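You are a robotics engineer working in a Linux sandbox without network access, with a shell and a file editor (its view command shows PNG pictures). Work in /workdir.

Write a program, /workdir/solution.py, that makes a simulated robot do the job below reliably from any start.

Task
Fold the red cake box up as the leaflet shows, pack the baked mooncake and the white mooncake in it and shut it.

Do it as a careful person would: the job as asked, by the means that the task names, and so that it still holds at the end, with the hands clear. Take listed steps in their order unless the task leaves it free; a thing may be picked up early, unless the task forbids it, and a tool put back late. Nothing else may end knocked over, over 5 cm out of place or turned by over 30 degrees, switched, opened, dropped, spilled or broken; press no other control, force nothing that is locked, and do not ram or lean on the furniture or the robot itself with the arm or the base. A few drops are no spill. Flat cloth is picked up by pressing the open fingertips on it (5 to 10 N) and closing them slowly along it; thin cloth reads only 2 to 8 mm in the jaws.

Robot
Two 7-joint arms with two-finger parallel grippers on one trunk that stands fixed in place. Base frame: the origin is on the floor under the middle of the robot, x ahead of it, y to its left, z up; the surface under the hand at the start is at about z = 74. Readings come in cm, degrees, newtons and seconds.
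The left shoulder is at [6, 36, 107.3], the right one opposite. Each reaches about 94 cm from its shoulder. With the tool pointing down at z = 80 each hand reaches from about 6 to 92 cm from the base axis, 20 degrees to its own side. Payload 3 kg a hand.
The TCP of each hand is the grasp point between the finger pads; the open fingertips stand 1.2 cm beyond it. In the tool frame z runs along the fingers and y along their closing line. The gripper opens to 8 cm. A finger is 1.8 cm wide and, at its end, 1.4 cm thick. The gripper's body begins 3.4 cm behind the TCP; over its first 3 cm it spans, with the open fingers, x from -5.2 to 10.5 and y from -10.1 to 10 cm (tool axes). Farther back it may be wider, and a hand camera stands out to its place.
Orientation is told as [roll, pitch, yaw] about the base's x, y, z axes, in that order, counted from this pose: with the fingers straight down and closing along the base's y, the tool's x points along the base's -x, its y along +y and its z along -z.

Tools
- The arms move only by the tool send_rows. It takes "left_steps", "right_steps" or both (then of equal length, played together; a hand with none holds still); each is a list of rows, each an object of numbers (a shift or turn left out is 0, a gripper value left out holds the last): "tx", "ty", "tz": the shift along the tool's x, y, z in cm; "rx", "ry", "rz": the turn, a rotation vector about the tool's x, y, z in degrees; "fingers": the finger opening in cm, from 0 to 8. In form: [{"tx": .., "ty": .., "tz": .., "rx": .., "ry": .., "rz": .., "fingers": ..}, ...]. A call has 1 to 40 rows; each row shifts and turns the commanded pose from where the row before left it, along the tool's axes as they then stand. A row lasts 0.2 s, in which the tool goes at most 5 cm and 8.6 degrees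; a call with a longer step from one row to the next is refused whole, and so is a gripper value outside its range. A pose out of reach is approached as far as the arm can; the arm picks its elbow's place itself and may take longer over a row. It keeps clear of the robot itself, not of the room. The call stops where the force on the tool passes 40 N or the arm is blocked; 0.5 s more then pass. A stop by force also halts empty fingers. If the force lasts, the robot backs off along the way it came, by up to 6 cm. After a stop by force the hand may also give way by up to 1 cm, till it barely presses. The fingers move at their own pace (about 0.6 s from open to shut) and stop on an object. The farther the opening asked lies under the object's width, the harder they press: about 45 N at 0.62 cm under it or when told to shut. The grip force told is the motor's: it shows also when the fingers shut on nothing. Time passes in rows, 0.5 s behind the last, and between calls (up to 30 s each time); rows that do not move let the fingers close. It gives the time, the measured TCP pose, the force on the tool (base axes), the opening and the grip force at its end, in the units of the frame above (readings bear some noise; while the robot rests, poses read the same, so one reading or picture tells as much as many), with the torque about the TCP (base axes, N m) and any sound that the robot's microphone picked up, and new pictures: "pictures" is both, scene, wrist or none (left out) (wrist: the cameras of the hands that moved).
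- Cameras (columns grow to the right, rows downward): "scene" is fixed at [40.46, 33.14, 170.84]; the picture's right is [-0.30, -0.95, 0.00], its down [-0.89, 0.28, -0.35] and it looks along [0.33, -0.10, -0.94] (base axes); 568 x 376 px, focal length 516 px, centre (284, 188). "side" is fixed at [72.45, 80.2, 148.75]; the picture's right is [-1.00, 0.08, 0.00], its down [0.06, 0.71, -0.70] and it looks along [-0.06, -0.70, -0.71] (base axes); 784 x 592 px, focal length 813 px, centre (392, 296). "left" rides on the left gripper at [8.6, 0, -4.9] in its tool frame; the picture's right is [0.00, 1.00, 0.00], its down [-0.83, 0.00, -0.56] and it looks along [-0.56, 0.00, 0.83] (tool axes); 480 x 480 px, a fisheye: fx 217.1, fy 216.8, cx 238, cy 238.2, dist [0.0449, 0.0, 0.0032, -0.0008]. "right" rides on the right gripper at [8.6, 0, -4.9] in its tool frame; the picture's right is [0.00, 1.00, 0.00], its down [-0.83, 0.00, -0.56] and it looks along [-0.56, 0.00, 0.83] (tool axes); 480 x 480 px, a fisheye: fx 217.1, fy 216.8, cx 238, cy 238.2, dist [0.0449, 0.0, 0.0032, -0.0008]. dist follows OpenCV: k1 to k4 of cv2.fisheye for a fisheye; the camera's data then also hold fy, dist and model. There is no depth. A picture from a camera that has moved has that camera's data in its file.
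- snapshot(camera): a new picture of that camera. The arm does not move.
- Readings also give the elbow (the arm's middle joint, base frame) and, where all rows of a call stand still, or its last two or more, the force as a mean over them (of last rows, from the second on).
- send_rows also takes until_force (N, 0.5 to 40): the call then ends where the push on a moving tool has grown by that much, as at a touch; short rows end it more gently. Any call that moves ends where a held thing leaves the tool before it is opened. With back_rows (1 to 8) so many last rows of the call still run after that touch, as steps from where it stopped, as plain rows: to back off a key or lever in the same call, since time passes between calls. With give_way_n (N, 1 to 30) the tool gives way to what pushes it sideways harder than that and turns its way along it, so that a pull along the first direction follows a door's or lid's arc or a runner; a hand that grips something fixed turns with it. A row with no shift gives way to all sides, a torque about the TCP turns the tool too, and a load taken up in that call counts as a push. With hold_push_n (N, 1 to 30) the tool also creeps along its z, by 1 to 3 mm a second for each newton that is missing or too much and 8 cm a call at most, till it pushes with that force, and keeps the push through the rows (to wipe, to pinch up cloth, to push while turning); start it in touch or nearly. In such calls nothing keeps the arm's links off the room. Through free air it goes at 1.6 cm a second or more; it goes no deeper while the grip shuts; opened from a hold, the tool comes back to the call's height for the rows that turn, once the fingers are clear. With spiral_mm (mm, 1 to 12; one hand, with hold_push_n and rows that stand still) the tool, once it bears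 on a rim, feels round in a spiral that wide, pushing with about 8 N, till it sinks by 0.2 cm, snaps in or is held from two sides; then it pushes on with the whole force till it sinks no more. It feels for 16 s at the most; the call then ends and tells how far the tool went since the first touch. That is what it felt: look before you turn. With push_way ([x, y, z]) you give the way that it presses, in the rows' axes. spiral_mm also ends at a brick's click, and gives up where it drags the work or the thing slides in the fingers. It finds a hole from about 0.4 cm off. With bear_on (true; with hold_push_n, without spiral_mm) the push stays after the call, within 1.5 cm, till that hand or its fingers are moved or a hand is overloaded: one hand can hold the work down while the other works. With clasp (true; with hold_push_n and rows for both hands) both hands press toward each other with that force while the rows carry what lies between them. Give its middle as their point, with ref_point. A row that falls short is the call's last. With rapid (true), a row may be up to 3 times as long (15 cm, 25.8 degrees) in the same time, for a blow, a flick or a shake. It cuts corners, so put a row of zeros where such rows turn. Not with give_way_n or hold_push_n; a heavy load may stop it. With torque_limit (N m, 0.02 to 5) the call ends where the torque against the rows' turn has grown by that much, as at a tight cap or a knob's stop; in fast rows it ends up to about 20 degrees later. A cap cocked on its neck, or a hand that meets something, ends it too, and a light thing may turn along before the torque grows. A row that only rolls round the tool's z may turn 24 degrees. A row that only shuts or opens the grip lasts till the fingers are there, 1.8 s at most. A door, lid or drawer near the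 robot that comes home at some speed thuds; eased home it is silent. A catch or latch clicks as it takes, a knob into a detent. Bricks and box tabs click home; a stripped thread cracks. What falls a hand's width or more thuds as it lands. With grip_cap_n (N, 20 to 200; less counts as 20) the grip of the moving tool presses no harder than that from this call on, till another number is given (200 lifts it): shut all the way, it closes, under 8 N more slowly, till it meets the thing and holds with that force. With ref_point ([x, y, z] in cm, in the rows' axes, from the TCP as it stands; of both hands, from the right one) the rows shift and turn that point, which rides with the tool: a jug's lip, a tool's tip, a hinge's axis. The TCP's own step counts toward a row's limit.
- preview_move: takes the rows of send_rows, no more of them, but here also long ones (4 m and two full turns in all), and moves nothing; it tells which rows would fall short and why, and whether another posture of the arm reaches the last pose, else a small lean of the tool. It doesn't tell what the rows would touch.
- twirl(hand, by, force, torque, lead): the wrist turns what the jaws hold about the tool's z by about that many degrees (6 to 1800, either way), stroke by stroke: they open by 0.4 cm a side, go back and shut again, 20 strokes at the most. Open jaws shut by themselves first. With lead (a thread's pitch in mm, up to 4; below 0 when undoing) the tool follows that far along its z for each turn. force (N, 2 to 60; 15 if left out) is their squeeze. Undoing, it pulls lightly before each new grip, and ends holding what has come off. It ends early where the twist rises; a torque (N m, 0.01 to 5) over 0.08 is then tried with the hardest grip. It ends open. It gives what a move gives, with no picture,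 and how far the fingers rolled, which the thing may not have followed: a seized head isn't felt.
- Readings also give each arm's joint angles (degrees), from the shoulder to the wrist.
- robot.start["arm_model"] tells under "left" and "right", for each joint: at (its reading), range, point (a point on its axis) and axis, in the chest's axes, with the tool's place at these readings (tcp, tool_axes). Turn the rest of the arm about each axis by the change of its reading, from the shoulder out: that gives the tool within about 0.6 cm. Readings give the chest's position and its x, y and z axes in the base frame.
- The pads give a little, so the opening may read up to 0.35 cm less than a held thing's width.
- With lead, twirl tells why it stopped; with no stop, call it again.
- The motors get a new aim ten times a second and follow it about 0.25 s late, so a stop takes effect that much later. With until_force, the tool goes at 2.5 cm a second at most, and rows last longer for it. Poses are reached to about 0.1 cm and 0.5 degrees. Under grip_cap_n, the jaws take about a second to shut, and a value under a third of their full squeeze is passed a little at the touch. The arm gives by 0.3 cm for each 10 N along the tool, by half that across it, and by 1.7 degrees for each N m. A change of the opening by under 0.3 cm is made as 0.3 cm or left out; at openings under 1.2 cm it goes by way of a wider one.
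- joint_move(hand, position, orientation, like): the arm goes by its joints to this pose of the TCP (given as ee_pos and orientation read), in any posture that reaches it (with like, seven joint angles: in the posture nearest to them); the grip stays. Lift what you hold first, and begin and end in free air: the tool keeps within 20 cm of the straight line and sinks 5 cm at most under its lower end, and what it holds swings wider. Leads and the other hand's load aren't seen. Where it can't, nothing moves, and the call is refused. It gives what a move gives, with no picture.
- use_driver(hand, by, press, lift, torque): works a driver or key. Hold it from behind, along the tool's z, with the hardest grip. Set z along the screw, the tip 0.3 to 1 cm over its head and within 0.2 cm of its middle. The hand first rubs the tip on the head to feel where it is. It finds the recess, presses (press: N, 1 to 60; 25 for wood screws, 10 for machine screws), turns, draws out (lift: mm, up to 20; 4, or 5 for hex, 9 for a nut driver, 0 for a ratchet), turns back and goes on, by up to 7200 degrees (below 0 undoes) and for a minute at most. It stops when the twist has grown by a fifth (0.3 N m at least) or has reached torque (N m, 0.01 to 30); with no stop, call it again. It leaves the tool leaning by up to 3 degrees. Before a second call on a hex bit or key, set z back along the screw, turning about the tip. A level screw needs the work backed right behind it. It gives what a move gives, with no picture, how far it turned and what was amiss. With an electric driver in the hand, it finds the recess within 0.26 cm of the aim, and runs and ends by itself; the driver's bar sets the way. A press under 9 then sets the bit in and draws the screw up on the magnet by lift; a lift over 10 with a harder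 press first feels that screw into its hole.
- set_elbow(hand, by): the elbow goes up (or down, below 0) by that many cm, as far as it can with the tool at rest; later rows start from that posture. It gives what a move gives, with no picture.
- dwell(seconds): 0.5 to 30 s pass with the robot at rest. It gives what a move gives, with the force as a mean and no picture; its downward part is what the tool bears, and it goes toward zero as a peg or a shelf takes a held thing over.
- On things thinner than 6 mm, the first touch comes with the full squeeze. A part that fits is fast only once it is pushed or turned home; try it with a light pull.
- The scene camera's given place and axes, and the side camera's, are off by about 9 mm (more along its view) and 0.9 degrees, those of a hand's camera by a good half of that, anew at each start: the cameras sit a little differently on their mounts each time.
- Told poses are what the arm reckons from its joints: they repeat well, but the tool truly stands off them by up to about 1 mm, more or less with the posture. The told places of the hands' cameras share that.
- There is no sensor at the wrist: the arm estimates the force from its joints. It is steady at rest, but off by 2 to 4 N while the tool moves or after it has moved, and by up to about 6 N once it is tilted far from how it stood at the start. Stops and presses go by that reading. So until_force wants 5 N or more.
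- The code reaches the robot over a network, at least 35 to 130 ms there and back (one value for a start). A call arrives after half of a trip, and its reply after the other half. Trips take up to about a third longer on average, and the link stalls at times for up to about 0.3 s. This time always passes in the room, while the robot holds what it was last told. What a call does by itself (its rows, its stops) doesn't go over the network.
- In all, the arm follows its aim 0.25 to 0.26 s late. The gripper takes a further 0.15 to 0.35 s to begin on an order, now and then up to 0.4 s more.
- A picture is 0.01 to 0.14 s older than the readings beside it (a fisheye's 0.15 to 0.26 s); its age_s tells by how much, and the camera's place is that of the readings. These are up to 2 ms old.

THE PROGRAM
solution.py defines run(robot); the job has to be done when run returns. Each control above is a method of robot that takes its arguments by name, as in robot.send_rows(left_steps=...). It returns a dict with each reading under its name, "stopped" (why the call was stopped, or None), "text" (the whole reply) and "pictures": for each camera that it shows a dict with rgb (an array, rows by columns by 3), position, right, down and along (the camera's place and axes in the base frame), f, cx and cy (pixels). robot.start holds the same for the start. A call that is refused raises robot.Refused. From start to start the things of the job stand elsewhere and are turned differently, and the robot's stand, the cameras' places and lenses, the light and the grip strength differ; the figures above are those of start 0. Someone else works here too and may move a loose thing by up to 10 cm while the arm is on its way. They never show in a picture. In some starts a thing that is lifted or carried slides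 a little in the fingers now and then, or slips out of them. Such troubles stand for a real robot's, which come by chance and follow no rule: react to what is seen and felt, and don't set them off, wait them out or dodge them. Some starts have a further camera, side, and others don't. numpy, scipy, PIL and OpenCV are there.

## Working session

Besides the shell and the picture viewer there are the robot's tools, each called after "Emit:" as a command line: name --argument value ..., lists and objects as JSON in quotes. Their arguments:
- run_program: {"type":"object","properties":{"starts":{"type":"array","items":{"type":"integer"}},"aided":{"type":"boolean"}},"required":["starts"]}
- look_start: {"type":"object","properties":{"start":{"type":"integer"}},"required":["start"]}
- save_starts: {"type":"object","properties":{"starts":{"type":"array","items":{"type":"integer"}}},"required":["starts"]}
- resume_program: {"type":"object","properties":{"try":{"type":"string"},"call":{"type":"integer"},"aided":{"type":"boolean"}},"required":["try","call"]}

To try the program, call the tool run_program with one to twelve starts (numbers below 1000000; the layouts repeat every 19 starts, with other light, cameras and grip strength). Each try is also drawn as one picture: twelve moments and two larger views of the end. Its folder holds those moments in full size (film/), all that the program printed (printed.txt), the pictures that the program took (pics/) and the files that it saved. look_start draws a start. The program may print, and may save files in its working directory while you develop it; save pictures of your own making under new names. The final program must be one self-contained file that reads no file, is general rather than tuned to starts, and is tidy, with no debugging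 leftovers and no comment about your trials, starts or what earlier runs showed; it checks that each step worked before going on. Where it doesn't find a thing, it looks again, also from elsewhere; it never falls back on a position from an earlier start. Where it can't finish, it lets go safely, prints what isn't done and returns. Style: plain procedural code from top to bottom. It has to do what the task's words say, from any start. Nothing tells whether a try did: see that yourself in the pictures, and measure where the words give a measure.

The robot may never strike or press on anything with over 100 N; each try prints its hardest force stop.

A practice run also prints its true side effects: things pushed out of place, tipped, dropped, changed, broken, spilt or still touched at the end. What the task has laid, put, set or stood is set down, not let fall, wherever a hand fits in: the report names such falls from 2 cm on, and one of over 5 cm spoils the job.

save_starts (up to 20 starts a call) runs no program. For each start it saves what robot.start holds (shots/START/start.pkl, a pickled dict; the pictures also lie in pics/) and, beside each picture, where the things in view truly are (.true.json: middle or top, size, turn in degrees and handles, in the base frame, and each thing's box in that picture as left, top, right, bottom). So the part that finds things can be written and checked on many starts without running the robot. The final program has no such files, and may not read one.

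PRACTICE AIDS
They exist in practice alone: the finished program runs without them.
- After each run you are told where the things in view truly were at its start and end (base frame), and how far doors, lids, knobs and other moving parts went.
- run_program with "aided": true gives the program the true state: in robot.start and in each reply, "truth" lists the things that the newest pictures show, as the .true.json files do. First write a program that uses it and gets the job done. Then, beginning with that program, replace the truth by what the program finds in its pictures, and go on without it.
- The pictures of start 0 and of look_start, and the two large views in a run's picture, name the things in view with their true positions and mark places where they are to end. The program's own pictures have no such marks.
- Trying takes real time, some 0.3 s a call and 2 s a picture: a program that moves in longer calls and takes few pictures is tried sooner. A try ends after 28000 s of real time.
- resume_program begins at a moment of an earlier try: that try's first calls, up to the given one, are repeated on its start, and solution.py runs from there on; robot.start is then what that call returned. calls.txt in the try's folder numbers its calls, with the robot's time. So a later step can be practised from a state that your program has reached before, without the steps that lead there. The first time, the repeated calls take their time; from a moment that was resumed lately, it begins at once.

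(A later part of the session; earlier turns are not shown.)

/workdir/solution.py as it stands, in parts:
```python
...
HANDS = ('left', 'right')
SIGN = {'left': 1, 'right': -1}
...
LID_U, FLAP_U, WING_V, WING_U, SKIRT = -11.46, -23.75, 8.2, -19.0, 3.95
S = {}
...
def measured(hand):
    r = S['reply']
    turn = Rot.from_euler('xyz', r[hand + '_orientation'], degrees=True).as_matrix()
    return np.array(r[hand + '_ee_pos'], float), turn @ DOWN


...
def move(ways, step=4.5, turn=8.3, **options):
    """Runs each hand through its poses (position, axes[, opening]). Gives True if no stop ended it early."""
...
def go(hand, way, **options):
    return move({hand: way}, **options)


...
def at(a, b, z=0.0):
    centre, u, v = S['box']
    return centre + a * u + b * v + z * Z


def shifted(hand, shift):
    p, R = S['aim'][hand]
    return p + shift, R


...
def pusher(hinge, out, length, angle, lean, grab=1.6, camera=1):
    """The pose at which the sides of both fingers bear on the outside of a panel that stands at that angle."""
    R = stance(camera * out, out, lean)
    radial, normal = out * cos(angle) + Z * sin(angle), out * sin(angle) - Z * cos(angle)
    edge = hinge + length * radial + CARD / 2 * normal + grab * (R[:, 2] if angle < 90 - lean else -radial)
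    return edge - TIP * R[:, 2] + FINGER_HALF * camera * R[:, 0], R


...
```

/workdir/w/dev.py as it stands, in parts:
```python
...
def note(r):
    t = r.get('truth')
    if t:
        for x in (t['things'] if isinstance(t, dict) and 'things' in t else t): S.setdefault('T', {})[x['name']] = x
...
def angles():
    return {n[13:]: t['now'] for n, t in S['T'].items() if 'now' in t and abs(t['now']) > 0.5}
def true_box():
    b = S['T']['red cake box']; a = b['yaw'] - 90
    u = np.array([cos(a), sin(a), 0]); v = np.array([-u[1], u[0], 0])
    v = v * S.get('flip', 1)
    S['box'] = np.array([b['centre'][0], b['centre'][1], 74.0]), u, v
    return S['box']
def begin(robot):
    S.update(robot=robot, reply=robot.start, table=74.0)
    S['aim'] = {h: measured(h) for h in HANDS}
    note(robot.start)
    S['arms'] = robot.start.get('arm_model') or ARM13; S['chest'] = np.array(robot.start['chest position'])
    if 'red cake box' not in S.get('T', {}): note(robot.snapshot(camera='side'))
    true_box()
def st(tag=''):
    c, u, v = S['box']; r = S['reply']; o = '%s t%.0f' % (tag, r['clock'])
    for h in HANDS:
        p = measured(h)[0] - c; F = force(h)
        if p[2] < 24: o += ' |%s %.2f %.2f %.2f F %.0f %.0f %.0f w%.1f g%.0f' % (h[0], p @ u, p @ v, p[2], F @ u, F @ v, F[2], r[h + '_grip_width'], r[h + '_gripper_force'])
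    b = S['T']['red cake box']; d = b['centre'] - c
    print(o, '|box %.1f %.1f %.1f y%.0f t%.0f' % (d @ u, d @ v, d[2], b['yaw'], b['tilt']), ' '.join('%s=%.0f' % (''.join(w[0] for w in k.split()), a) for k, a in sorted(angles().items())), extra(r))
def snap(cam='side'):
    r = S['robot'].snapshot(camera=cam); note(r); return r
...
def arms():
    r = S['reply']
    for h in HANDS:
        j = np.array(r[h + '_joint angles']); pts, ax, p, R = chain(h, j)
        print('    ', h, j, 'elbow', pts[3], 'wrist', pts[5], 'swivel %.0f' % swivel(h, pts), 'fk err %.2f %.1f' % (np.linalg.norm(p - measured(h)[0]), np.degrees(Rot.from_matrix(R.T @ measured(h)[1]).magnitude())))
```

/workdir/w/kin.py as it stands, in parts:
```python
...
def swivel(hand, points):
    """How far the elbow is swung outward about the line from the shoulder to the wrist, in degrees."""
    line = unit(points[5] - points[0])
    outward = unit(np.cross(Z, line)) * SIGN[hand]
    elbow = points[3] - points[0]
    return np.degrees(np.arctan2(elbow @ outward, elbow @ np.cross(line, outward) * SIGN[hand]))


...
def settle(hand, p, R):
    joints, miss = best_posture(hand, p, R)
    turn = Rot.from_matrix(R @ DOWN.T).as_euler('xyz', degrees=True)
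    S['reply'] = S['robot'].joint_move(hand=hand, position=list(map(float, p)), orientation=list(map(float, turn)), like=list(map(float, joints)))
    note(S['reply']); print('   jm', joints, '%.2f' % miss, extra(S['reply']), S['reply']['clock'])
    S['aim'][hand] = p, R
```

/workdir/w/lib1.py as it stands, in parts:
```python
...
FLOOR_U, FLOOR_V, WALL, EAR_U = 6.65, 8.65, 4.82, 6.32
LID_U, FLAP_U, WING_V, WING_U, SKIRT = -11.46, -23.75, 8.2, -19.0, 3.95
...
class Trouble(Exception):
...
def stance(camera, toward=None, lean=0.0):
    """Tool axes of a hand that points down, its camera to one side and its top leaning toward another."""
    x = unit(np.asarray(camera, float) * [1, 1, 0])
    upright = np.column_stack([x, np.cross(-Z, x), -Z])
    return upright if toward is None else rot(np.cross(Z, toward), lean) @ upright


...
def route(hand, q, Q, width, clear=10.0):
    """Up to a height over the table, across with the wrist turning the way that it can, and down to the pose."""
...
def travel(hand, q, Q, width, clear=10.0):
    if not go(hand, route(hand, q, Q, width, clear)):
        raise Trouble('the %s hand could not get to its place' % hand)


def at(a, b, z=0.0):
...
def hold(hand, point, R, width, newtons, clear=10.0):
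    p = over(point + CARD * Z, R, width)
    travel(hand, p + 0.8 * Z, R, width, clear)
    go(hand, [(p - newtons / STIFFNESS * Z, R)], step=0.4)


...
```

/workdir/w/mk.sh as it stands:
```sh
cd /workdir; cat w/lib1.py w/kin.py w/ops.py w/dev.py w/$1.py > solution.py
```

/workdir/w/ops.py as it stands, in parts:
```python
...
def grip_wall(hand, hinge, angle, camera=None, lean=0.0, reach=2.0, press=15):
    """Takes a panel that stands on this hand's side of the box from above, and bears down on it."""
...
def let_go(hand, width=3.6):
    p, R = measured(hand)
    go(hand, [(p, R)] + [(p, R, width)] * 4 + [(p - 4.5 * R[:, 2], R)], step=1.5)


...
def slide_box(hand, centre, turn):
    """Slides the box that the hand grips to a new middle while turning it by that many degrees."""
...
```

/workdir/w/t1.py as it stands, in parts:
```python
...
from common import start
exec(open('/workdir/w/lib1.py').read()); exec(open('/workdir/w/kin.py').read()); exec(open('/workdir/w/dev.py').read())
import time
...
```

```bash
cd /workdir
tail -3 runs/022_start13/calls.txt
cat > w/f8.py <<'E'

def elbow(h, by):
    S['reply'] = r = S['robot'].set_elbow(hand=h, by=by); note(r); st('elbow %s %s' % (h, by)); arms()

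def run(robot):
    begin(robot); c, u, v = true_box()
    S['aim']['right'] = (S['aim']['right'][0] - 0.45 * Z, S['aim']['right'][1])
    elbow('right', -3); elbow('right', -3); elbow('left', -3)
    H = at(WING_U, WING_V, 0.15)
    arc = lambda a: pusher(H, v, SKIRT, a, np.interp(a, [20, 80], [35, 20]), np.interp(a, [60, 120], [1.6, 1.2]))
    for a0, a1 in [(120, 135), (135, 150), (150, 165), (165, 175)]:
        if not go('left', [arc(a) for a in np.linspace(a0, a1, 4)[1:]]): st(); arms(); return
        st('A %d' % a1)
    arms()
    go('left', [arc(a) for a in np.linspace(165, 75, 10)]); st('open')
    move({h: [shifted(h, 10 * Z + SIGN[h] * 4 * v)] for h in HANDS}); st('up')
E
python - <<'E'
s=open('/workdir/w/dev.py').read()
s=s.replace("for k, a in sorted(angles().items()))","for k, a in sorted(angles().items()) if abs(S.setdefault('last', {}).get(k, 0) - a) > 0.7)")
s=s.replace("def snap(","    S['last'].update({k: a for k, a in angles().items() if abs(S['last'].get(k, 0) - a) > 0.7})\ndef snap(")
s=s.replace("c, u, v = S['box']; r = S['reply']; o =","S.setdefault('last', {}); c, u, v = S['box']; r = S['reply']; o =")
s=s.replace("print('    ', h, j, 'elbow', pts[3], 'wrist', pts[5], 'swivel %.0f' % swivel(h, pts), 'fk err %.2f %.1f' % (np.linalg.norm(p - measured(h)[0]), np.degrees(Rot.from_matrix(R.T @ measured(h)[1]).magnitude())))","print('    ', h, np.round(j).astype(int), 'elbow', np.round(pts[3]).astype(int), 'wrist', np.round(pts[5]).astype(int), 'swivel %.0f' % swivel(h, pts))")
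open('/workdir/w/dev.py','w').write(s)
E
sh w/mk.sh f8
```

```text
124 221.8 s send_rows
125 223.6 s send_rows
126 225.1 s send_rows
```

Emit:
resume_program --try "022_start13" --call 126 --aided true

```text
start 13: the program ran to its end; ended at 228 s after 4 calls; force stops 0; side effects: cake box lid is still touched; cake box right dust is still touched; picture: runs/023_start13/film.png
truly, at the start (base frame, cm): red cake box middle [49.4, -31.2, 74.1], turned 94.0 degrees; baked mooncake middle [90.2, -31.5, 76.1], turned 7.0 degrees; red cake box inside top [49.2, -31.2, 74.3], turned 94.0 degrees; white mooncake middle [81.4, -29.5, 76.1], turned 7.0 degrees; red cake box back wall middle [40.3, -31.8, 74.1], turned to -0.0 degrees (shut 90.0, open 0.0); red cake box lid middle [31.8, -32.4, 74.1], turned to -0.0 degrees (shut 90.0, open 0.0); red cake box left lid wing middle [32.2, -42.4, 74.1], turned to 0.0 degrees (shut 90.0, open 0.0); red cake box left back ear middle [41.2, -42.8, 74.1], turned to 0.0 degrees (shut 90.0, open 0.0); red cake box lid flap middle [23.7, -33.0, 74.1], turned to 0.0 degrees (shut 90.0, open 0.0); red cake box right lid wing middle [30.8, -22.5, 74.1], turned to 0.0 degrees (shut 90.0, open 0.0); red cake box left side middle [50.2, -42.2, 74.1], turned to 0.0 degrees (shut 90.0, open 0.0); red cake box right back ear middle [39.6, -20.8, 74.1], turned to 0.0 degrees (shut 90.0, open 0.0); red cake box right side middle [48.6, -20.1, 74.1], turned to 0.0 degrees (shut 90.0, open 0.0); red cake box front wall middle [58.4, -30.5, 74.1], turned to -0.0 degrees (shut 90.0, open 0.0); red cake box left front ear middle [59.4, -41.5, 74.1], turned to -0.0 degrees (shut 90.0, open 0.0); red cake box wall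 top middle [61.2, -30.3, 74.1], turned to -0.0 degrees (shut 90.0, open 0.0)
truly, at the end (base frame, cm): red cake box middle [59.1, -19.4, 74.2], turned 90.0 degrees; baked mooncake middle [90.2, -31.5, 76.1], turned 7.0 degrees; red cake box inside top [58.9, -19.4, 74.3], turned 90.0 degrees; white mooncake middle [81.4, -29.5, 76.1], turned 7.0 degrees; red cake box right lid wing middle [41.1, -12.1, 75.7], turned to 118.9 degrees (shut 90.0, open 0.0); red cake box lid middle [41.4, -19.5, 74.1], turned to 0.0 degrees (shut 90.0, open 0.0); red cake box left lid wing middle [41.2, -29.3, 74.8], turned to 20.2 degrees (shut 90.0, open 0.0); red cake box lid flap middle [33.4, -19.5, 74.1], turned to 0.1 degrees (shut 90.0, open 0.0); red cake box back wall middle [50.0, -19.4, 74.2], turned to -0.0 degrees (shut 90.0, open 0.0); red cake box left back ear middle [52.1, -25.5, 76.6], turned to 76.5 degrees (shut 90.0, open 0.0); red cake box right back ear middle [52.3, -13.4, 76.6], turned to 79.8 degrees (shut 90.0, open 0.0); red cake box left side middle [59.1, -28.1, 76.6], turned to 89.8 degrees (shut 90.0, open 0.0); red cake box right side middle [59.1, -10.7, 76.6], turned to 88.8 degrees (shut 90.0, open 0.0); red cake box inner wall middle [65.0, -19.4, 76.7], turned to 98.0 degrees (shut 90.0, open 0.0); red cake box wall top middle [65.4, -19.4, 79.0], turned to 81.0 degrees (shut 90.0, open 0.0); red cake box front wall middle [65.8, -19.4, 76.6], turned to 89.5 degrees (shut 90.0, open 0.0)
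truly, parts that move: red cake box back wall turns from 90 (shut) to 0 (open) degrees: -0 at the start, -0.1 to -0 on the way, -0 at the end; red cake box lid turns from 90 (shut) to 0 (open) degrees: -0 at the start, -0 to 0.1 on the way, 0 at the end; red cake box left lid wing turns from 90 (shut) to 0 (open) degrees: 0 at the start, 0 to 20.2 on the way, 20.2 at the end; red cake box left back ear turns from 90 (shut) to 0 (open) degrees: 0 at the start, 0 to 76.5 on the way, 76.5 at the end; red cake box lid flap turns from 90 (shut) to 0 (open) degrees: 0 at the start, 0 to 0.1 on the way, 0.1 at the end; red cake box right lid wing turns from 90 (shut) to 0 (open) degrees: 0 at the start, 0 to 118.9 on the way, 118.9 at the end; red cake box left side turns from 90 (shut) to 0 (open) degrees: 0 at the start, 0 to 89.8 on the way, 89.8 at the end; red cake box right back ear turns from 90 (shut) to 0 (open) degrees: 0 at the start, 0 to 79.8 on the way, 79.8 at the end
elbow right -3 t226 |l -18.95 8.27 3.52 F 1 3 0 w2.5 g0 |r -18.00 -3.82 1.59 F -1 -1 16 w6.0 g0 |box 0.0 0.0 0.2 y90 t0 fw=90 iw=98 lbe=76 llw=20 ls=90 rbe=80 rlw=119 rs=89 wt=81 right hand out of reach, approached as far as the arm can: row 1
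     left [ 44  34  13 125  43   7 -78] elbow [ 22  18 129] wrist [32 -2 96] swivel 7
     right [  37   21   -8  151   70   10 -129] elbow [ 22 -25 134] wrist [ 34 -20  97] swivel -3
elbow right -3 t227 |l -18.95 8.26 3.51 F 1 3 -0 w2.5 g0 |r -18.00 -3.82 1.59 F -1 -1 16 w6.0 g0 |box 0.0 0.0 0.2 y90 t0  right hand out of reach, approached as far as the arm can: row 1
     left [ 44  34  13 125  43   7 -78] elbow [ 22  18 129] wrist [32 -2 96] swivel 7
     right [  37   21   -8  151   70   10 -129] elbow [ 22 -25 134] wrist [ 34 -20  97] swivel -3
elbow left -3 t228 |l -18.95 8.26 3.51 F 1 3 -0 w2.5 g0 |r -18.00 -3.82 1.59 F -1 -1 16 w6.0 g1 |box 0.0 0.0 0.2 y90 t0  left hand out of reach, approached as far as the arm can: row 1
     left [ 44  34  13 125  43   7 -78] elbow [ 22  18 129] wrist [32 -2 96] swivel 7
     right [  37   21   -8  151   70   10 -129] elbow [ 22 -25 134] wrist [ 34 -20  97] swivel -3
  ! left None [0.05 0.67 0.48] [-0.   -0.1  -0.28] left hand out of reach, approached as far as the arm can: row 1 (row 1: the arm would meet the other arm; short by 0.4 cm and 0.0 degrees)
 t228 |l -18.95 8.26 3.51 F 1 3 -0 w2.5 g0 |r -18.00 -3.82 1.59 F -1 -1 16 w6.0 g1 |box 0.0 0.0 0.2 y90 t0  left hand out of reach, approached as far as the arm can: row 1 (row 1: the arm would meet the other arm; short by 0.4 cm and 0.0 degrees)
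     left [ 44  34  13 125  43   7 -78] elbow [ 22  18 129] wrist [32 -2 96] swivel 7
     right [  37   21   -8  151   70   10 -129] elbow [ 22 -25 134] wrist [ 34 -20  97] swivel -3
```

```bash
cd /workdir
cat > w/f9.py <<'E'

def run(robot):
    begin(robot); c, u, v = true_box()
    H = at(WING_U, WING_V, 0.15)
    go('left', [pusher(H, v, SKIRT, a, 20) for a in np.linspace(110, 40, 8)])
    move({h: [shifted(h, 10 * Z + SIGN[h] * 4 * v)] for h in HANDS}); st('up')
    go('left', [shifted('left', np.array([4, 25, 6.]))])
    c, u, v = true_box()
    grip_wall('right', at(0, -FLOOR_V, 0.15), 90, -u, 0, press=0); st('grip')
    slide_box('right', np.array([50, -16., 74]), 45)
    slide_box('right', np.array([42, -16., 74]), 45); st('slid')
    slide_box('right', np.array([37, -16., 74]), 45)
    slide_box('right', np.array([37, -19.2, 74]), 45); st('slid')
    let_go('right'); c, u, v = true_box(); n = -v
    hold('right', at(-18, 4.5), stance(-n, -n, 15), 5, 15); st('hold lid'); arms()
    H = at(WING_U, -WING_V, 0.15)
    arc = lambda a: pusher(H, n, SKIRT, a, np.interp(a, [20, 80], [35, 20]), np.interp(a, [60, 120], [1.6, 1.2]))
    p, R = arc(10)
    travel('left', p + 2 * n, R, 2.5)
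    for a0, a1 in [(10, 90), (90, 135), (135, 150), (150, 165), (165, 175)]:
        if not go('left', [arc(a) for a in np.linspace(a0, a1, 7)[1:]]): st(); arms(); return
        st('A %d' % a1)
    arms()
    H = at(WING_U, WING_V, 0.15)
    arc = lambda a: pusher(H, -n, SKIRT, a, np.interp(a, [20, 80], [18, 20]), np.interp(a, [20, 45], [0.8, 1.2]))
    p, R = arc(35)
    travel('right', p - 1.5 * n, R, 2.5, 7); st('at B')
    for a0, a1 in [(35, 90), (90, 135), (135, 165)]:
        if not go('right', [arc(a) for a in np.linspace(a0, a1, 7)[1:]]): st(); arms(); return
        st('B %d' % a1)
    snap(); arms()
    move({h: [pusher(at(WING_U, -SIGN[h] * WING_V, 0.15), SIGN[h] * n, SKIRT, a, 20, 1.2) for a in np.linspace(160, 75, 12)] for h in HANDS}); st('open')
    move({h: [shifted(h, 10 * Z + SIGN[h] * 4 * n)] for h in HANDS}); st('up')
    snap()
E
sh w/mk.sh f9
```

```text
(no output)
```

Emit:
resume_program --try "022_start13" --call 126 --aided true

```text
start 13: the program crashed; ended at 233 s after 4 calls; force stops 0; side effects: none; picture: runs/024_start13/film.png
truly, at the start (base frame, cm): red cake box middle [49.4, -31.2, 74.1], turned 94.0 degrees; baked mooncake middle [90.2, -31.5, 76.1], turned 7.0 degrees; red cake box inside top [49.2, -31.2, 74.3], turned 94.0 degrees; white mooncake middle [81.4, -29.5, 76.1], turned 7.0 degrees; red cake box back wall middle [40.3, -31.8, 74.1], turned to -0.0 degrees (shut 90.0, open 0.0); red cake box lid middle [31.8, -32.4, 74.1], turned to -0.0 degrees (shut 90.0, open 0.0); red cake box left lid wing middle [32.2, -42.4, 74.1], turned to 0.0 degrees (shut 90.0, open 0.0); red cake box left back ear middle [41.2, -42.8, 74.1], turned to 0.0 degrees (shut 90.0, open 0.0); red cake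 box lid flap middle [23.7, -33.0, 74.1], turned to 0.0 degrees (shut 90.0, open 0.0); red cake box right lid wing middle [30.8, -22.5, 74.1], turned to 0.0 degrees (shut 90.0, open 0.0); red cake box left side middle [50.2, -42.2, 74.1], turned to 0.0 degrees (shut 90.0, open 0.0); red cake box right back ear middle [39.6, -20.8, 74.1], turned to 0.0 degrees (shut 90.0, open 0.0); red cake box right side middle [48.6, -20.1, 74.1], turned to 0.0 degrees (shut 90.0, open 0.0); red cake box front wall middle [58.4, -30.5, 74.1], turned to -0.0 degrees (shut 90.0, open 0.0); red cake box left front ear middle [59.4, -41.5, 74.1], turned to -0.0 degrees (shut 90.0, open 0.0); red cake box wall top middle [61.2, -30.3, 74.1], turned to -0.0 degrees (shut 90.0, open 0.0)
truly, at the end (base frame, cm): red cake box middle [59.1, -19.4, 74.2], turned 90.0 degrees; baked mooncake middle [90.2, -31.5, 76.1], turned 7.0 degrees; red cake box inside top [58.9, -19.5, 74.3], turned 90.0 degrees; white mooncake middle [81.4, -29.5, 76.1], turned 7.0 degrees; red cake box left side middle [59.1, -28.1, 76.6], turned to 89.8 degrees (shut 90.0, open 0.0); red cake box left front ear middle [65.4, -25.2, 76.6], turned to 89.6 degrees (shut 90.0, open 0.0); red cake box left back ear middle [52.1, -25.5, 76.6], turned to 76.5 degrees (shut 90.0, open 0.0); red cake box wall top middle [65.4, -19.4, 79.0], turned to 81.0 degrees (shut 90.0, open 0.0); red cake box inner wall middle [65.0, -19.4, 76.7], turned to 98.0 degrees (shut 90.0, open 0.0); red cake box front wall middle [65.8, -19.4, 76.6], turned to 89.5 degrees (shut 90.0, open 0.0); red cake box back wall middle [50.0, -19.5, 74.2], turned to -0.0 degrees (shut 90.0, open 0.0); red cake box right back ear middle [52.3, -13.4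, 76.6], turned to 79.8 degrees (shut 90.0, open 0.0); red cake box right side middle [59.1, -10.7, 76.6], turned to 88.8 degrees (shut 90.0, open 0.0); red cake box left lid wing middle [41.2, -29.4, 74.8], turned to 20.2 degrees (shut 90.0, open 0.0); red cake box lid middle [41.5, -19.5, 74.2], turned to 0.0 degrees (shut 90.0, open 0.0); red cake box right lid wing middle [41.1, -10.4, 75.7], turned to 59.9 degrees (shut 90.0, open 0.0)
truly, parts that move: red cake box back wall turns from 90 (shut) to 0 (open) degrees: -0 at the start, -0 to -0 on the way, -0 at the end; red cake box lid turns from 90 (shut) to 0 (open) degrees: -0 at the start, -0 to -0 on the way, 0 at the end; red cake box left lid wing turns from 90 (shut) to 0 (open) degrees: 0 at the start, 0 to 20.2 on the way, 20.2 at the end; red cake box left back ear turns from 90 (shut) to 0 (open) degrees: 0 at the start, 0 to 76.5 on the way, 76.5 at the end; red cake box lid flap turns from 90 (shut) to 0 (open) degrees: 0 at the start, 0 to 0.1 on the way, 0.1 at the end; red cake box right lid wing turns from 90 (shut) to 0 (open) degrees: 0 at the start, 0 to 118.6 on the way, 59.9 at the end; red cake box left side turns from 90 (shut) to 0 (open) degrees: 0 at the start, 0 to 89.8 on the way, 89.8 at the end; red cake box right back ear turns from 90 (shut) to 0 (open) degrees: 0 at the start, 0 to 79.8 on the way, 79.8 at the end
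up t229 |l -19.08 15.87 11.83 F -0 -0 -0 w2.5 g0 |r -17.99 -7.81 11.16 F -0 1 0 w6.0 g0 |box 0.0 0.0 0.2 y90 t0 fw=90 iw=98 lbe=76 llw=20 ls=90 rbe=80 rlw=60 rs=89 wt=81 
  ! right None [-0.02 -0.05 -0.54] [-0.1  0.1  0.1] 
Traceback (most recent call last):
  File "solution.py", line 331, in run
    grip_wall('right', at(0, -FLOOR_V, 0.15), 90, -u, 0, press=0); st('grip')
    ~~~~~~~~~^^^^^^^^^^^^^^^^^^^^^^^^^^^^^^^^^^^^^^^^^^^^^^^^^^^^
  File "solution.py", line 242, in grip_wall
    travel(hand, p + 4 * radial, R, 3.6, 8.5)
    ~~~~~~^^^^^^^^^^^^^^^^^^^^^^^^^^^^^^^^^^^
  File "solution.py", line 136, in travel
    raise Trouble('the %s hand could not get to its place' % hand)
<run_path>.Trouble: the right hand could not get to its place
```

```bash
cd /workdir; python - <<'E'
s=open('/workdir/w/lib1.py').read()
s=s.replace("""    if not go(hand, route(hand, q, Q, width, clear)):
        raise Trouble('the %s hand could not get to its place' % hand)
""","""    if not go(hand, route(hand, q, Q, width, clear)):
        if S['reply']['stopped'] or np.linalg.norm(S['aim'][hand][0] - q) > 1.5 or not go(hand, [(q, Q)]):
            raise Trouble('the %s hand could not get to its place' % hand)
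""")
open('/workdir/w/lib1.py','w').write(s)
E
sh w/mk.sh f9
```

```text
(no output)
```

Emit:
resume_program --try "022_start13" --call 126 --aided true

```text
start 13: the program ran to its end; ended at 278 s after 29 calls; force stops 0; side effects: none; picture: runs/025_start13/film.png
truly, at the start (base frame, cm): red cake box middle [49.4, -31.2, 74.1], turned 94.0 degrees; baked mooncake middle [90.2, -31.5, 76.1], turned 7.0 degrees; red cake box inside top [49.2, -31.2, 74.3], turned 94.0 degrees; white mooncake middle [81.4, -29.5, 76.1], turned 7.0 degrees; red cake box back wall middle [40.3, -31.8, 74.1], turned to -0.0 degrees (shut 90.0, open 0.0); red cake box lid middle [31.8, -32.4, 74.1], turned to -0.0 degrees (shut 90.0, open 0.0); red cake box left lid wing middle [32.2, -42.4, 74.1], turned to 0.0 degrees (shut 90.0, open 0.0); red cake box left back ear middle [41.2, -42.8, 74.1], turned to 0.0 degrees (shut 90.0, open 0.0); red cake box lid flap middle [23.7, -33.0, 74.1], turned to 0.0 degrees (shut 90.0, open 0.0); red cake box right lid wing middle [30.8, -22.5, 74.1], turned to 0.0 degrees (shut 90.0, open 0.0); red cake box left side middle [50.2, -42.2, 74.1], turned to 0.0 degrees (shut 90.0, open 0.0); red cake box right back ear middle [39.6, -20.8, 74.1], turned to 0.0 degrees (shut 90.0, open 0.0); red cake box right side middle [48.6, -20.1, 74.1], turned to 0.0 degrees (shut 90.0, open 0.0); red cake box front wall middle [58.4, -30.5, 74.1], turned to -0.0 degrees (shut 90.0, open 0.0); red cake box left front ear middle [59.4, -41.5, 74.1], turned to -0.0 degrees (shut 90.0, open 0.0); red cake box wall top middle [61.2, -30.3, 74.1], turned to -0.0 degrees (shut 90.0, open 0.0)
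truly, at the end (base frame, cm): red cake box middle [37.4, -15.8, 74.2], turned -89.0 degrees; baked mooncake middle [90.2, -31.5, 76.1], turned 7.0 degrees; red cake box inside top [37.6, -15.8, 74.3], turned -89.0 degrees; white mooncake middle [81.4, -29.5, 76.1], turned 7.0 degrees; red cake box left lid wing middle [55.2, -7.6, 75.9], turned to 102.9 degrees (shut 90.0, open 0.0); red cake box right lid wing middle [55.6, -24.4, 75.7], turned to 59.8 degrees (shut 90.0, open 0.0); red cake box left back ear middle [44.2, -9.6, 76.6], turned to 76.5 degrees (shut 90.0, open 0.0); red cake box lid middle [55.1, -15.4, 74.2], turned to 0.0 degrees (shut 90.0, open 0.0); red cake box lid flap middle [63.2, -15.2, 74.2], turned to 0.2 degrees (shut 90.0, open 0.0); red cake box back wall middle [46.5, -15.6, 74.2], turned to -0.0 degrees (shut 90.0, open 0.0); red cake box right back ear middle [44.4, -21.7, 76.6], turned to 79.8 degrees (shut 90.0, open 0.0); red cake box left side middle [37.2, -7.1, 76.6], turned to 89.9 degrees (shut 90.0, open 0.0); red cake box right side middle [37.6, -24.5, 76.6], turned to 88.8 degrees (shut 90.0, open 0.0); cake box leaflet middle [56.8, -61.5, 87.3], turned -162.0 degrees; red cake box wall top middle [31.1, -15.9, 79.0], turned to 81.0 degrees (shut 90.0, open 0.0); red cake box inner wall middle [31.5, -15.9, 76.7], turned to 98.0 degrees (shut 90.0, open 0.0)
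truly, parts that move: red cake box back wall turns from 90 (shut) to 0 (open) degrees: -0 at the start, -0.4 to -0 on the way, -0 at the end; red cake box lid turns from 90 (shut) to 0 (open) degrees: -0 at the start, -0 to 0.2 on the way, 0 at the end; red cake box left lid wing turns from 90 (shut) to 0 (open) degrees: 0 at the start, 0 to 172 on the way, 102.9 at the end; red cake box left back ear turns from 90 (shut) to 0 (open) degrees: 0 at the start, 0 to 76.5 on the way, 76.5 at the end; red cake box lid flap turns from 90 (shut) to 0 (open) degrees: 0 at the start, 0 to 0.2 on the way, 0.2 at the end; red cake box right lid wing turns from 90 (shut) to 0 (open) degrees: 0 at the start, 0 to 118.6 on the way, 59.8 at the end; red cake box left side turns from 90 (shut) to 0 (open) degrees: 0 at the start, 0 to 89.9 on the way, 89.9 at the end; red cake box right back ear turns from 90 (shut) to 0 (open) degrees: 0 at the start, 0 to 79.8 on the way, 79.8 at the end
0.0 0.0 0.2 y90 t0 fw=90 iw=98 lbe=76 llw=20 ls=90 rbe=80 rlw=60 rs=89 wt=81 
  ! right None [-0.02 -0.05 -0.54] [-0.1  0.1  0.1] 
grip t238 |l -14.89 40.85 17.88 F -0 -0 -2 w2.5 g0 |r 0.10 -8.58 3.42 F -1 1 1 w0.3 g41 |box 0.0 -0.1 0.2 y90 t0  
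slid t242 |l 37.44 -2.21 17.88 F -0 0 -1 w2.5 g0 |r 0.10 -8.67 3.47 F 1 1 -1 w0.3 g41 |box -0.1 0.0 0.2 y180 t0  
slid t247 |l -7.21 -40.65 17.88 F 0 0 -1 w2.5 g0 |r -0.04 -8.64 3.47 F -0 -1 0 w0.3 g41 |box -0.1 0.1 0.2 y-90 t0  
hold lid t254 |l -7.10 -40.65 17.89 F 0 0 -1 w2.5 g0 |r -18.15 3.87 1.71 F 2 -1 10 w5.0 g1 |box -0.1 0.0 0.2 y-90 t0  
     left [  14   -9    4  156   38   33 -105] elbow [  9  35 140] wrist [ 36  26 112] swivel -1
     right [  13   30    2  132   43   19 -116] elbow [ 28 -31 130] wrist [ 47 -25  97] swivel 1
A 90 t259 |l -19.02 -9.52 3.49 F 1 -4 -1 w2.5 g0 |r -18.19 4.02 1.70 F 0 2 9 w5.0 g0 |box -0.1 0.1 0.2 y-90 t0 llw=88 
A 135 t261 |l -19.00 -7.50 3.04 F 0 -4 -0 w2.5 g0 |r -18.18 4.02 1.70 F 1 2 10 w5.0 g1 |box -0.1 0.1 0.2 y-90 t0 llw=135 
A 150 t263 |l -18.94 -6.96 2.52 F 2 -1 1 w2.5 g0 |r -18.18 4.01 1.70 F 1 2 10 w5.0 g0 |box -0.1 0.1 0.2 y-90 t0 llw=151 
A 165 t265 |l -18.96 -6.72 2.10 F 3 -4 6 w2.5 g0 |r -18.18 4.01 1.70 F 0 2 9 w5.0 g1 |box -0.1 0.1 0.2 y-90 t0 llw=161 
A 175 t267 |l -18.95 -6.63 1.89 F 4 -5 12 w2.5 g0 |r -18.18 4.01 1.70 F -0 2 8 w5.0 g0 |box -0.1 0.1 0.2 y-90 t0 llw=172 
     left [ 30  50  15  99  12  20 -64] elbow [ 30  20 122] wrist [48 -2 94] swivel 12
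     right [  13   30    2  132   43   19 -116] elbow [ 28 -31 130] wrist [ 47 -25  97] swivel 1
at B t269 |l -19.08 -6.51 1.90 F 3 -3 12 w2.5 g0 |r -19.03 13.78 2.25 F 1 -0 1 w2.5 g0 |box -0.2 0.2 0.2 y-91 t0  
B 90 t270 |l -19.04 -6.60 1.95 F 3 -5 12 w2.5 g0 |r -19.08 9.50 3.83 F 1 3 -0 w2.5 g0 |box -0.3 0.1 1.5 y-91 t11 rlw=62 
B 135 t272 |l -19.32 -7.24 1.89 F 2 -18 14 w2.5 g0 |r -19.27 8.60 3.40 F 2 24 2 w2.5 g0 |box -0.5 -0.9 1.2 y-91 t10 rlw=69 
B 165 t274 |l -19.37 -7.17 2.02 F -0 -17 15 w2.5 g0 |r -19.22 7.79 2.17 F -0 24 3 w2.5 g0 |box -0.4 -1.7 0.7 y-91 t5 rlw=74 
     left [ 29  49  14  99  12  20 -63] elbow [ 30  20 122] wrist [49 -1 94] swivel 11
     right [   6   30    3  130   49   24 -126] elbow [ 29 -33 131] wrist [ 49 -29  97] swivel 2
open t277 |l -18.90 -10.15 3.50 F 1 -2 1 w2.5 g0 |r -19.12 10.22 3.68 F 1 -1 0 w2.5 g0 |box -0.4 -2.9 1.9 y-88 t22 llw=135 rlw=60 
up t278 |l -18.88 -14.09 13.47 F 1 1 -1 w2.5 g0 |r -19.09 14.26 13.67 F 0 -1 0 w2.5 g0 |box -0.3 -3.4 0.2 y-89 t0 llw=103
```

```bash
cd /workdir
sed -n '127,156p' runs/025_start13/calls.txt | tr '\n' ';'
cat > w/f10.py <<'E'

def fold(hand, hinge, out, a0, a1, lean0=35, grab0=1.6, tag=''):
    arc = lambda a: pusher(hinge, out, SKIRT, a, np.interp(a, [20, 80], [lean0, 20]), np.interp(a, [20, 60, 120], [grab0, 1.4, 1.2]))
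    ok = go(hand, [arc(a) for a in np.linspace(a0, a1, int(abs(a1 - a0) / 8) + 2)[1:]]); st('%s %d' % (tag, a1))
    if not ok: arms()
    return arc

def run(robot):
    begin(robot); c, u, v = true_box(); n = -v
    go('right', [shifted('right', 1.5 * Z)]); go('right', [shifted('right', 6 * Z - 10 * n)])
    fold('left', at(WING_U, -WING_V, 0.15), n, 165, 80)
    hold('left', at(-18, -4.8), stance(n, n, 8), 5, 15, 7.5); st('hold lid')
    H = at(WING_U, WING_V, 0.15)
    p, R = pusher(H, -n, SKIRT, 35, 18, 0.9)
    travel('right', p - 1.5 * n, R, 2.5, 7); st('at B')
    for a0, a1 in [(35, 90), (90, 135), (135, 175), (175, 80)]: fold('right', H, -n, a0, a1, 18, 0.8, 'B')
    move({h: [shifted(h, 8 * Z)] for h in HANDS}); st('up')
    go('left', [shifted('left', np.array([0, 22, 4.]))])
    c, u, v = true_box()
    grip_wall('right', at(0, -FLOOR_V, 0.15), 90, u, 0, press=0); st('grip')
    slide_box('right', np.array([44, -30., 74]), 30)
    slide_box('right', np.array([52, -35.7, 74]), 60); st('slid')
    let_go('right'); c, u, v = true_box()
    hold('right', at(-12.5, 0), stance(u, u, 15), 7, 15); st('hold lid'); arms()
    H = at(FLAP_U, 0, 0.15)
    p, R = pusher(H, -u, SKIRT, -2, 35, 1.6)
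    travel('left', p - 2 * u, R, 5); go('left', [(p, R)], step=0.6); st('under')
    for a0, a1 in [(0, 45), (45, 90), (90, 135), (135, 155), (155, 175)]: fold('left', H, -u, a0, a1, tag='F')
    snap()
    fold('left', H, -u, 170, 80, tag='F')
    move({h: [shifted(h, 8 * Z + SIGN[h] * -3 * u)] for h in HANDS}); st('up')
    snap()
E
sh w/mk.sh f10
```

```text
127 227.3 s send_rows;128 228.6 s send_rows;129 230.3 s send_rows;130 233.5 s send_rows;131 234.2 s send_rows;132 235.4 s send_rows;133 237.3 s send_rows;134 238.1 s send_rows;135 240.2 s send_rows;136 242.4 s send_rows;137 244.6 s send_rows;138 246.7 s send_rows;139 249.3 s send_rows;140 252.8 s send_rows;141 254.2 s send_rows;142 256.9 s send_rows;143 259.4 s send_rows;144 261.4 s send_rows;145 263.2 s send_rows;146 264.9 s send_rows;147 266.7 s send_rows;148 268.6 s send_rows;149 270.4 s send_rows;150 272.2 s send_rows;151 273.9 s send_rows;152 274.0 s snapshot;153 277.0 s send_rows;154 278.1 s send_rows;155 278.2 s snapshot;
```

Emit:
resume_program --try "025_start13" --call 147 --aided true

```text
start 13: the program ran to its end; ended at 322 s after 32 calls; force stops 1, the hardest at 40 N; side effects: none; picture: runs/026_start13/film.png
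truly, at the start (base frame, cm): red cake box middle [49.4, -31.2, 74.1], turned 94.0 degrees; baked mooncake middle [90.2, -31.5, 76.1], turned 7.0 degrees; red cake box inside top [49.2, -31.2, 74.3], turned 94.0 degrees; white mooncake middle [81.4, -29.5, 76.1], turned 7.0 degrees; red cake box back wall middle [40.3, -31.8, 74.1], turned to -0.0 degrees (shut 90.0, open 0.0); red cake box lid middle [31.8, -32.4, 74.1], turned to -0.0 degrees (shut 90.0, open 0.0); red cake box left lid wing middle [32.2, -42.4, 74.1], turned to 0.0 degrees (shut 90.0, open 0.0); red cake box left back ear middle [41.2, -42.8, 74.1], turned to 0.0 degrees (shut 90.0, open 0.0); red cake box lid flap middle [23.7, -33.0, 74.1], turned to 0.0 degrees (shut 90.0, open 0.0); red cake box right lid wing middle [30.8, -22.5, 74.1], turned to 0.0 degrees (shut 90.0, open 0.0); red cake box left side middle [50.2, -42.2, 74.1], turned to 0.0 degrees (shut 90.0, open 0.0); red cake box right back ear middle [39.6, -20.8, 74.1], turned to 0.0 degrees (shut 90.0, open 0.0); red cake box right side middle [48.6, -20.1, 74.1], turned to 0.0 degrees (shut 90.0, open 0.0); red cake box front wall middle [58.4, -30.5, 74.1], turned to -0.0 degrees (shut 90.0, open 0.0); red cake box left front ear middle [59.4, -41.5, 74.1], turned to -0.0 degrees (shut 90.0, open 0.0); red cake box wall top middle [61.2, -30.3, 74.1], turned to -0.0 degrees (shut 90.0, open 0.0)
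truly, at the end (base frame, cm): red cake box middle [52.2, -39.0, 74.2], turned 0.0 degrees; baked mooncake middle [90.2, -31.5, 76.1], turned 7.0 degrees; red cake box inside top [52.2, -38.8, 74.3], turned 0.0 degrees; white mooncake middle [81.4, -29.5, 76.1], turned 7.0 degrees; red cake box back wall middle [52.1, -29.9, 74.2], turned to -0.2 degrees (shut 90.0, open 0.0); red cake box lid middle [52.1, -21.3, 74.2], turned to 0.2 degrees (shut 90.0, open 0.0); red cake box lid flap middle [52.1, -13.7, 75.4], turned to 38.6 degrees (shut 90.0, open 0.0); red cake box right back ear middle [58.2, -32.1, 76.6], turned to 79.7 degrees (shut 90.0, open 0.0); red cake box left back ear middle [46.1, -32.0, 76.5], turned to 76.4 degrees (shut 90.0, open 0.0); red cake box right lid wing middle [60.3, -21.0, 75.9], turned to 91.3 degrees (shut 90.0, open 0.0); red cake box left lid wing middle [44.2, -21.1, 75.9], turned to 98.4 degrees (shut 90.0, open 0.0); red cake box right side middle [60.9, -38.9, 76.6], turned to 88.8 degrees (shut 90.0, open 0.0); red cake box left side middle [43.5, -39.0, 76.6], turned to 90.6 degrees (shut 90.0, open 0.0); red cake box wall top middle [52.2, -45.3, 79.0], turned to 81.0 degrees (shut 90.0, open 0.0); red cake box inner wall middle [52.2, -44.9, 76.7], turned to 98.0 degrees (shut 90.0, open 0.0); red cake box front wall middle [52.2, -45.6, 76.6], turned to 89.5 degrees (shut 90.0, open 0.0)
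truly, parts that move: red cake box back wall turns from 90 (shut) to 0 (open) degrees: -0 at the start, -0.4 to -0 on the way, -0.2 at the end; red cake box lid turns from 90 (shut) to 0 (open) degrees: -0 at the start, -0 to 8.9 on the way, 0.2 at the end; red cake box left lid wing turns from 90 (shut) to 0 (open) degrees: 0 at the start, 0 to 172 on the way, 98.4 at the end; red cake box left back ear turns from 90 (shut) to 0 (open) degrees: 0 at the start, 0 to 76.5 on the way, 76.4 at the end; red cake box lid flap turns from 90 (shut) to 0 (open) degrees: 0 at the start, 0 to 72.1 on the way, 38.6 at the end; red cake box right lid wing turns from 90 (shut) to 0 (open) degrees: 0 at the start, 0 to 172 on the way, 91.3 at the end; red cake box left side turns from 90 (shut) to 0 (open) degrees: 0 at the start, 0 to 90.6 on the way, 90.6 at the end; red cake box right back ear turns from 90 (shut) to 0 (open) degrees: 0 at the start, 0 to 79.8 on the way, 79.7 at the end
 y-90 t0 rlw=172 
B 80 t284 |l -18.05 -4.04 1.68 F -0 -1 8 w5.0 g0 |r -18.95 9.91 3.14 F 0 -1 0 w2.5 g0 |box -0.4 0.0 0.2 y-90 t0 rlw=92 
up t286 |l -17.99 -4.12 9.19 F 0 0 -1 w5.0 g0 |r -19.06 9.95 11.13 F 1 -0 0 w2.5 g0 |box -0.4 0.0 0.2 y-90 t0  
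grip t296 |l -17.51 -26.15 13.06 F 1 0 -2 w5.0 g0 |r 0.05 -8.81 3.07 F 1 0 0 w0.3 g41 |box 0.1 -0.1 0.2 y-90 t0  
slid t300 |l -42.54 3.12 13.07 F 1 -1 -2 w5.0 g0 |r -0.18 -8.66 3.06 F -1 -1 2 w0.3 g41 |box -0.1 -0.1 0.2 y0 t0  
hold lid t307 |l -42.45 3.18 13.09 F -1 -1 -1 w5.0 g0 |r -13.23 -0.01 1.68 F -1 -6 22 w7.0 g0 |box 0.0 0.0 0.2 y0 t0  
     left [ 22  20   8 126   9  31 -68] elbow [ 23  28 134] wrist [ 47  13 107] swivel 3
     right [-13  30  26 140  12  10 -93] elbow [ 29 -38 131] wrist [ 43 -27  96] swivel 13
under t310 |l -28.27 -0.13 -1.00 F -6 -1 -1 w5.0 g0 |r -13.22 0.00 1.68 F -2 -6 22 w7.0 g0 |box 0.0 0.0 0.2 y0 t0  
F 45 t312 |l -27.56 0.06 2.17 F -5 2 -2 w5.0 g0 |r -13.05 0.12 1.73 F 1 -4 22 w7.0 g0 |box 0.1 0.1 0.2 y0 t0 l=4 lf=31 
F 90 t314 |l -25.37 -0.04 3.51 F -5 -1 -3 w5.0 g0 |r -13.04 0.12 1.78 F 3 -4 23 w7.0 g0 |box 0.1 0.1 0.1 y0 t0 l=7 lf=66 
F 135 t316 |l -24.33 0.25 2.88 F -26 -2 0 w5.0 g0 |r -12.47 0.30 1.82 F 17 -1 22 w7.0 g0 |box 0.7 0.2 0.1 y0 t0 l=9 
F 155 t317 |l -23.60 0.22 2.10 F -25 -1 -2 w5.0 g0 |r -12.40 0.31 1.85 F 19 -2 21 w7.0 g0 |box 1.5 0.3 0.2 y0 t0 l=5 lf=68 
F 175 t318 |l -23.45 0.26 1.44 F -30 -3 5 w5.0 g0 |r -12.60 0.29 1.75 F 13 1 19 w7.0 g0 |box 1.7 0.3 0.2 y0 t0 l=2 lf=72 
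  ! left stopped in row 8 (right hand): the force on the tool passed its limit at 40 N (the readings are from after the stop); the commanded pose is now the measured one [-0.01 -1.7  -0.4 ] [-0.04 -0.   -0.38] stopped in row 8 (right hand): the force on the tool passed its limit at 40 N (the readings are from after the stop); the commanded pose is now the measured one
F 80 t320 |l -23.88 -0.01 3.13 F -0 0 -1 w5.0 g0 |r -12.58 0.31 1.84 F 2 -0 6 w7.0 g0 |box 2.4 0.3 0.1 y0 t0 l=3 lf=61 stopped in row 8 (right hand): the force on the tool passed its limit at 40 N (the readings are from after the stop); the commanded pose is now the measured one
     left [ 31  44  15 109  16  16 -64] elbow [ 29  20 125] wrist [44 -1 95] swivel 11
     right [-13  30  25 140  12  11 -93] elbow [ 28 -38 131] wrist [ 43 -28  96] swivel 13
  ! right None [ 0.37 -0.38  0.52] [-0.18  0.4  -0.29] 
up t322 |l -26.87 0.04 11.13 F -0 -2 -1 w5.0 g0 |r -9.65 0.37 9.75 F -1 -1 -0 w7.0 g0 |box 3.4 0.3 0.2 y0 t0 lf=39
```

```bash
cd /workdir; cat runs/026*/printed.txt | cut -c1-230 | head -14
```

```text
  ! left None [ 0.03 -0.09 -0.6 ] [-0.03  0.1   0.19] 
 80 t271 |l -19.03 -9.94 2.93 F -1 0 -2 w2.5 g0 |r -18.00 13.78 8.82 F 1 -0 0 w5.0 g0 |box -0.3 0.0 0.2 y-90 t0 fw=90 iw=98 lbe=76 llw=99 ls=90 rbe=80 rlw=60 rs=89 wt=81 
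     left [ 25  46  17 105  13  19 -66] elbow [ 30  22 123] wrist [48  1 95] swivel 12
     right [   7   18   -4  137   35   30 -119] elbow [ 23 -35 135] wrist [ 47 -34 104] swivel -1
hold lid t274 |l -18.04 -4.05 1.68 F 3 -3 10 w5.0 g0 |r -18.02 13.83 8.81 F -0 -1 0 w5.0 g0 |box -0.4 0.0 0.2 y-90 t0  
at B t276 |l -18.05 -4.05 1.68 F 1 -2 10 w5.0 g0 |r -18.93 13.81 1.96 F 1 -1 -0 w2.5 g0 |box -0.4 0.0 0.2 y-90 t0  
B 90 t278 |l -18.05 -4.04 1.68 F 0 -1 9 w5.0 g0 |r -18.95 9.46 3.30 F 1 2 0 w2.5 g0 |box -0.4 0.0 0.2 y-90 t0 rlw=88 
B 135 t279 |l -18.05 -4.04 1.68 F 0 -1 9 w5.0 g0 |r -18.93 7.60 2.75 F -1 4 2 w2.5 g0 |box -0.4 0.0 0.2 y-90 t0 rlw=137 
B 175 t281 |l -18.05 -4.04 1.68 F -1 -1 8 w5.0 g0 |r -18.95 6.87 1.83 F 8 7 20 w2.5 g1 |box -0.4 0.0 0.2 y-90 t0 rlw=172 
B 80 t284 |l -18.05 -4.04 1.68 F -0 -1 8 w5.0 g0 |r -18.95 9.91 3.14 F 0 -1 0 w2.5 g0 |box -0.4 0.0 0.2 y-90 t0 rlw=92 
up t286 |l -17.99 -4.12 9.19 F 0 0 -1 w5.0 g0 |r -19.06 9.95 11.13 F 1 -0 0 w2.5 g0 |box -0.4 0.0 0.2 y-90 t0  
grip t296 |l -17.51 -26.15 13.06 F 1 0 -2 w5.0 g0 |r 0.05 -8.81 3.07 F 1 0 0 w0.3 g41 |box 0.1 -0.1 0.2 y-90 t0  
slid t300 |l -42.54 3.12 13.07 F 1 -1 -2 w5.0 g0 |r -0.18 -8.66 3.06 F -1 -1 2 w0.3 g41 |box -0.1 -0.1 0.2 y0 t0  
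hold lid t307 |l -42.45 3.18 13.09 F -1 -1 -1 w5.0 g0 |r -13.23 -0.01 1.68 F -1 -6 22 w7.0 g0 |box 0.0 0.0 0.2 y0 t0  
```

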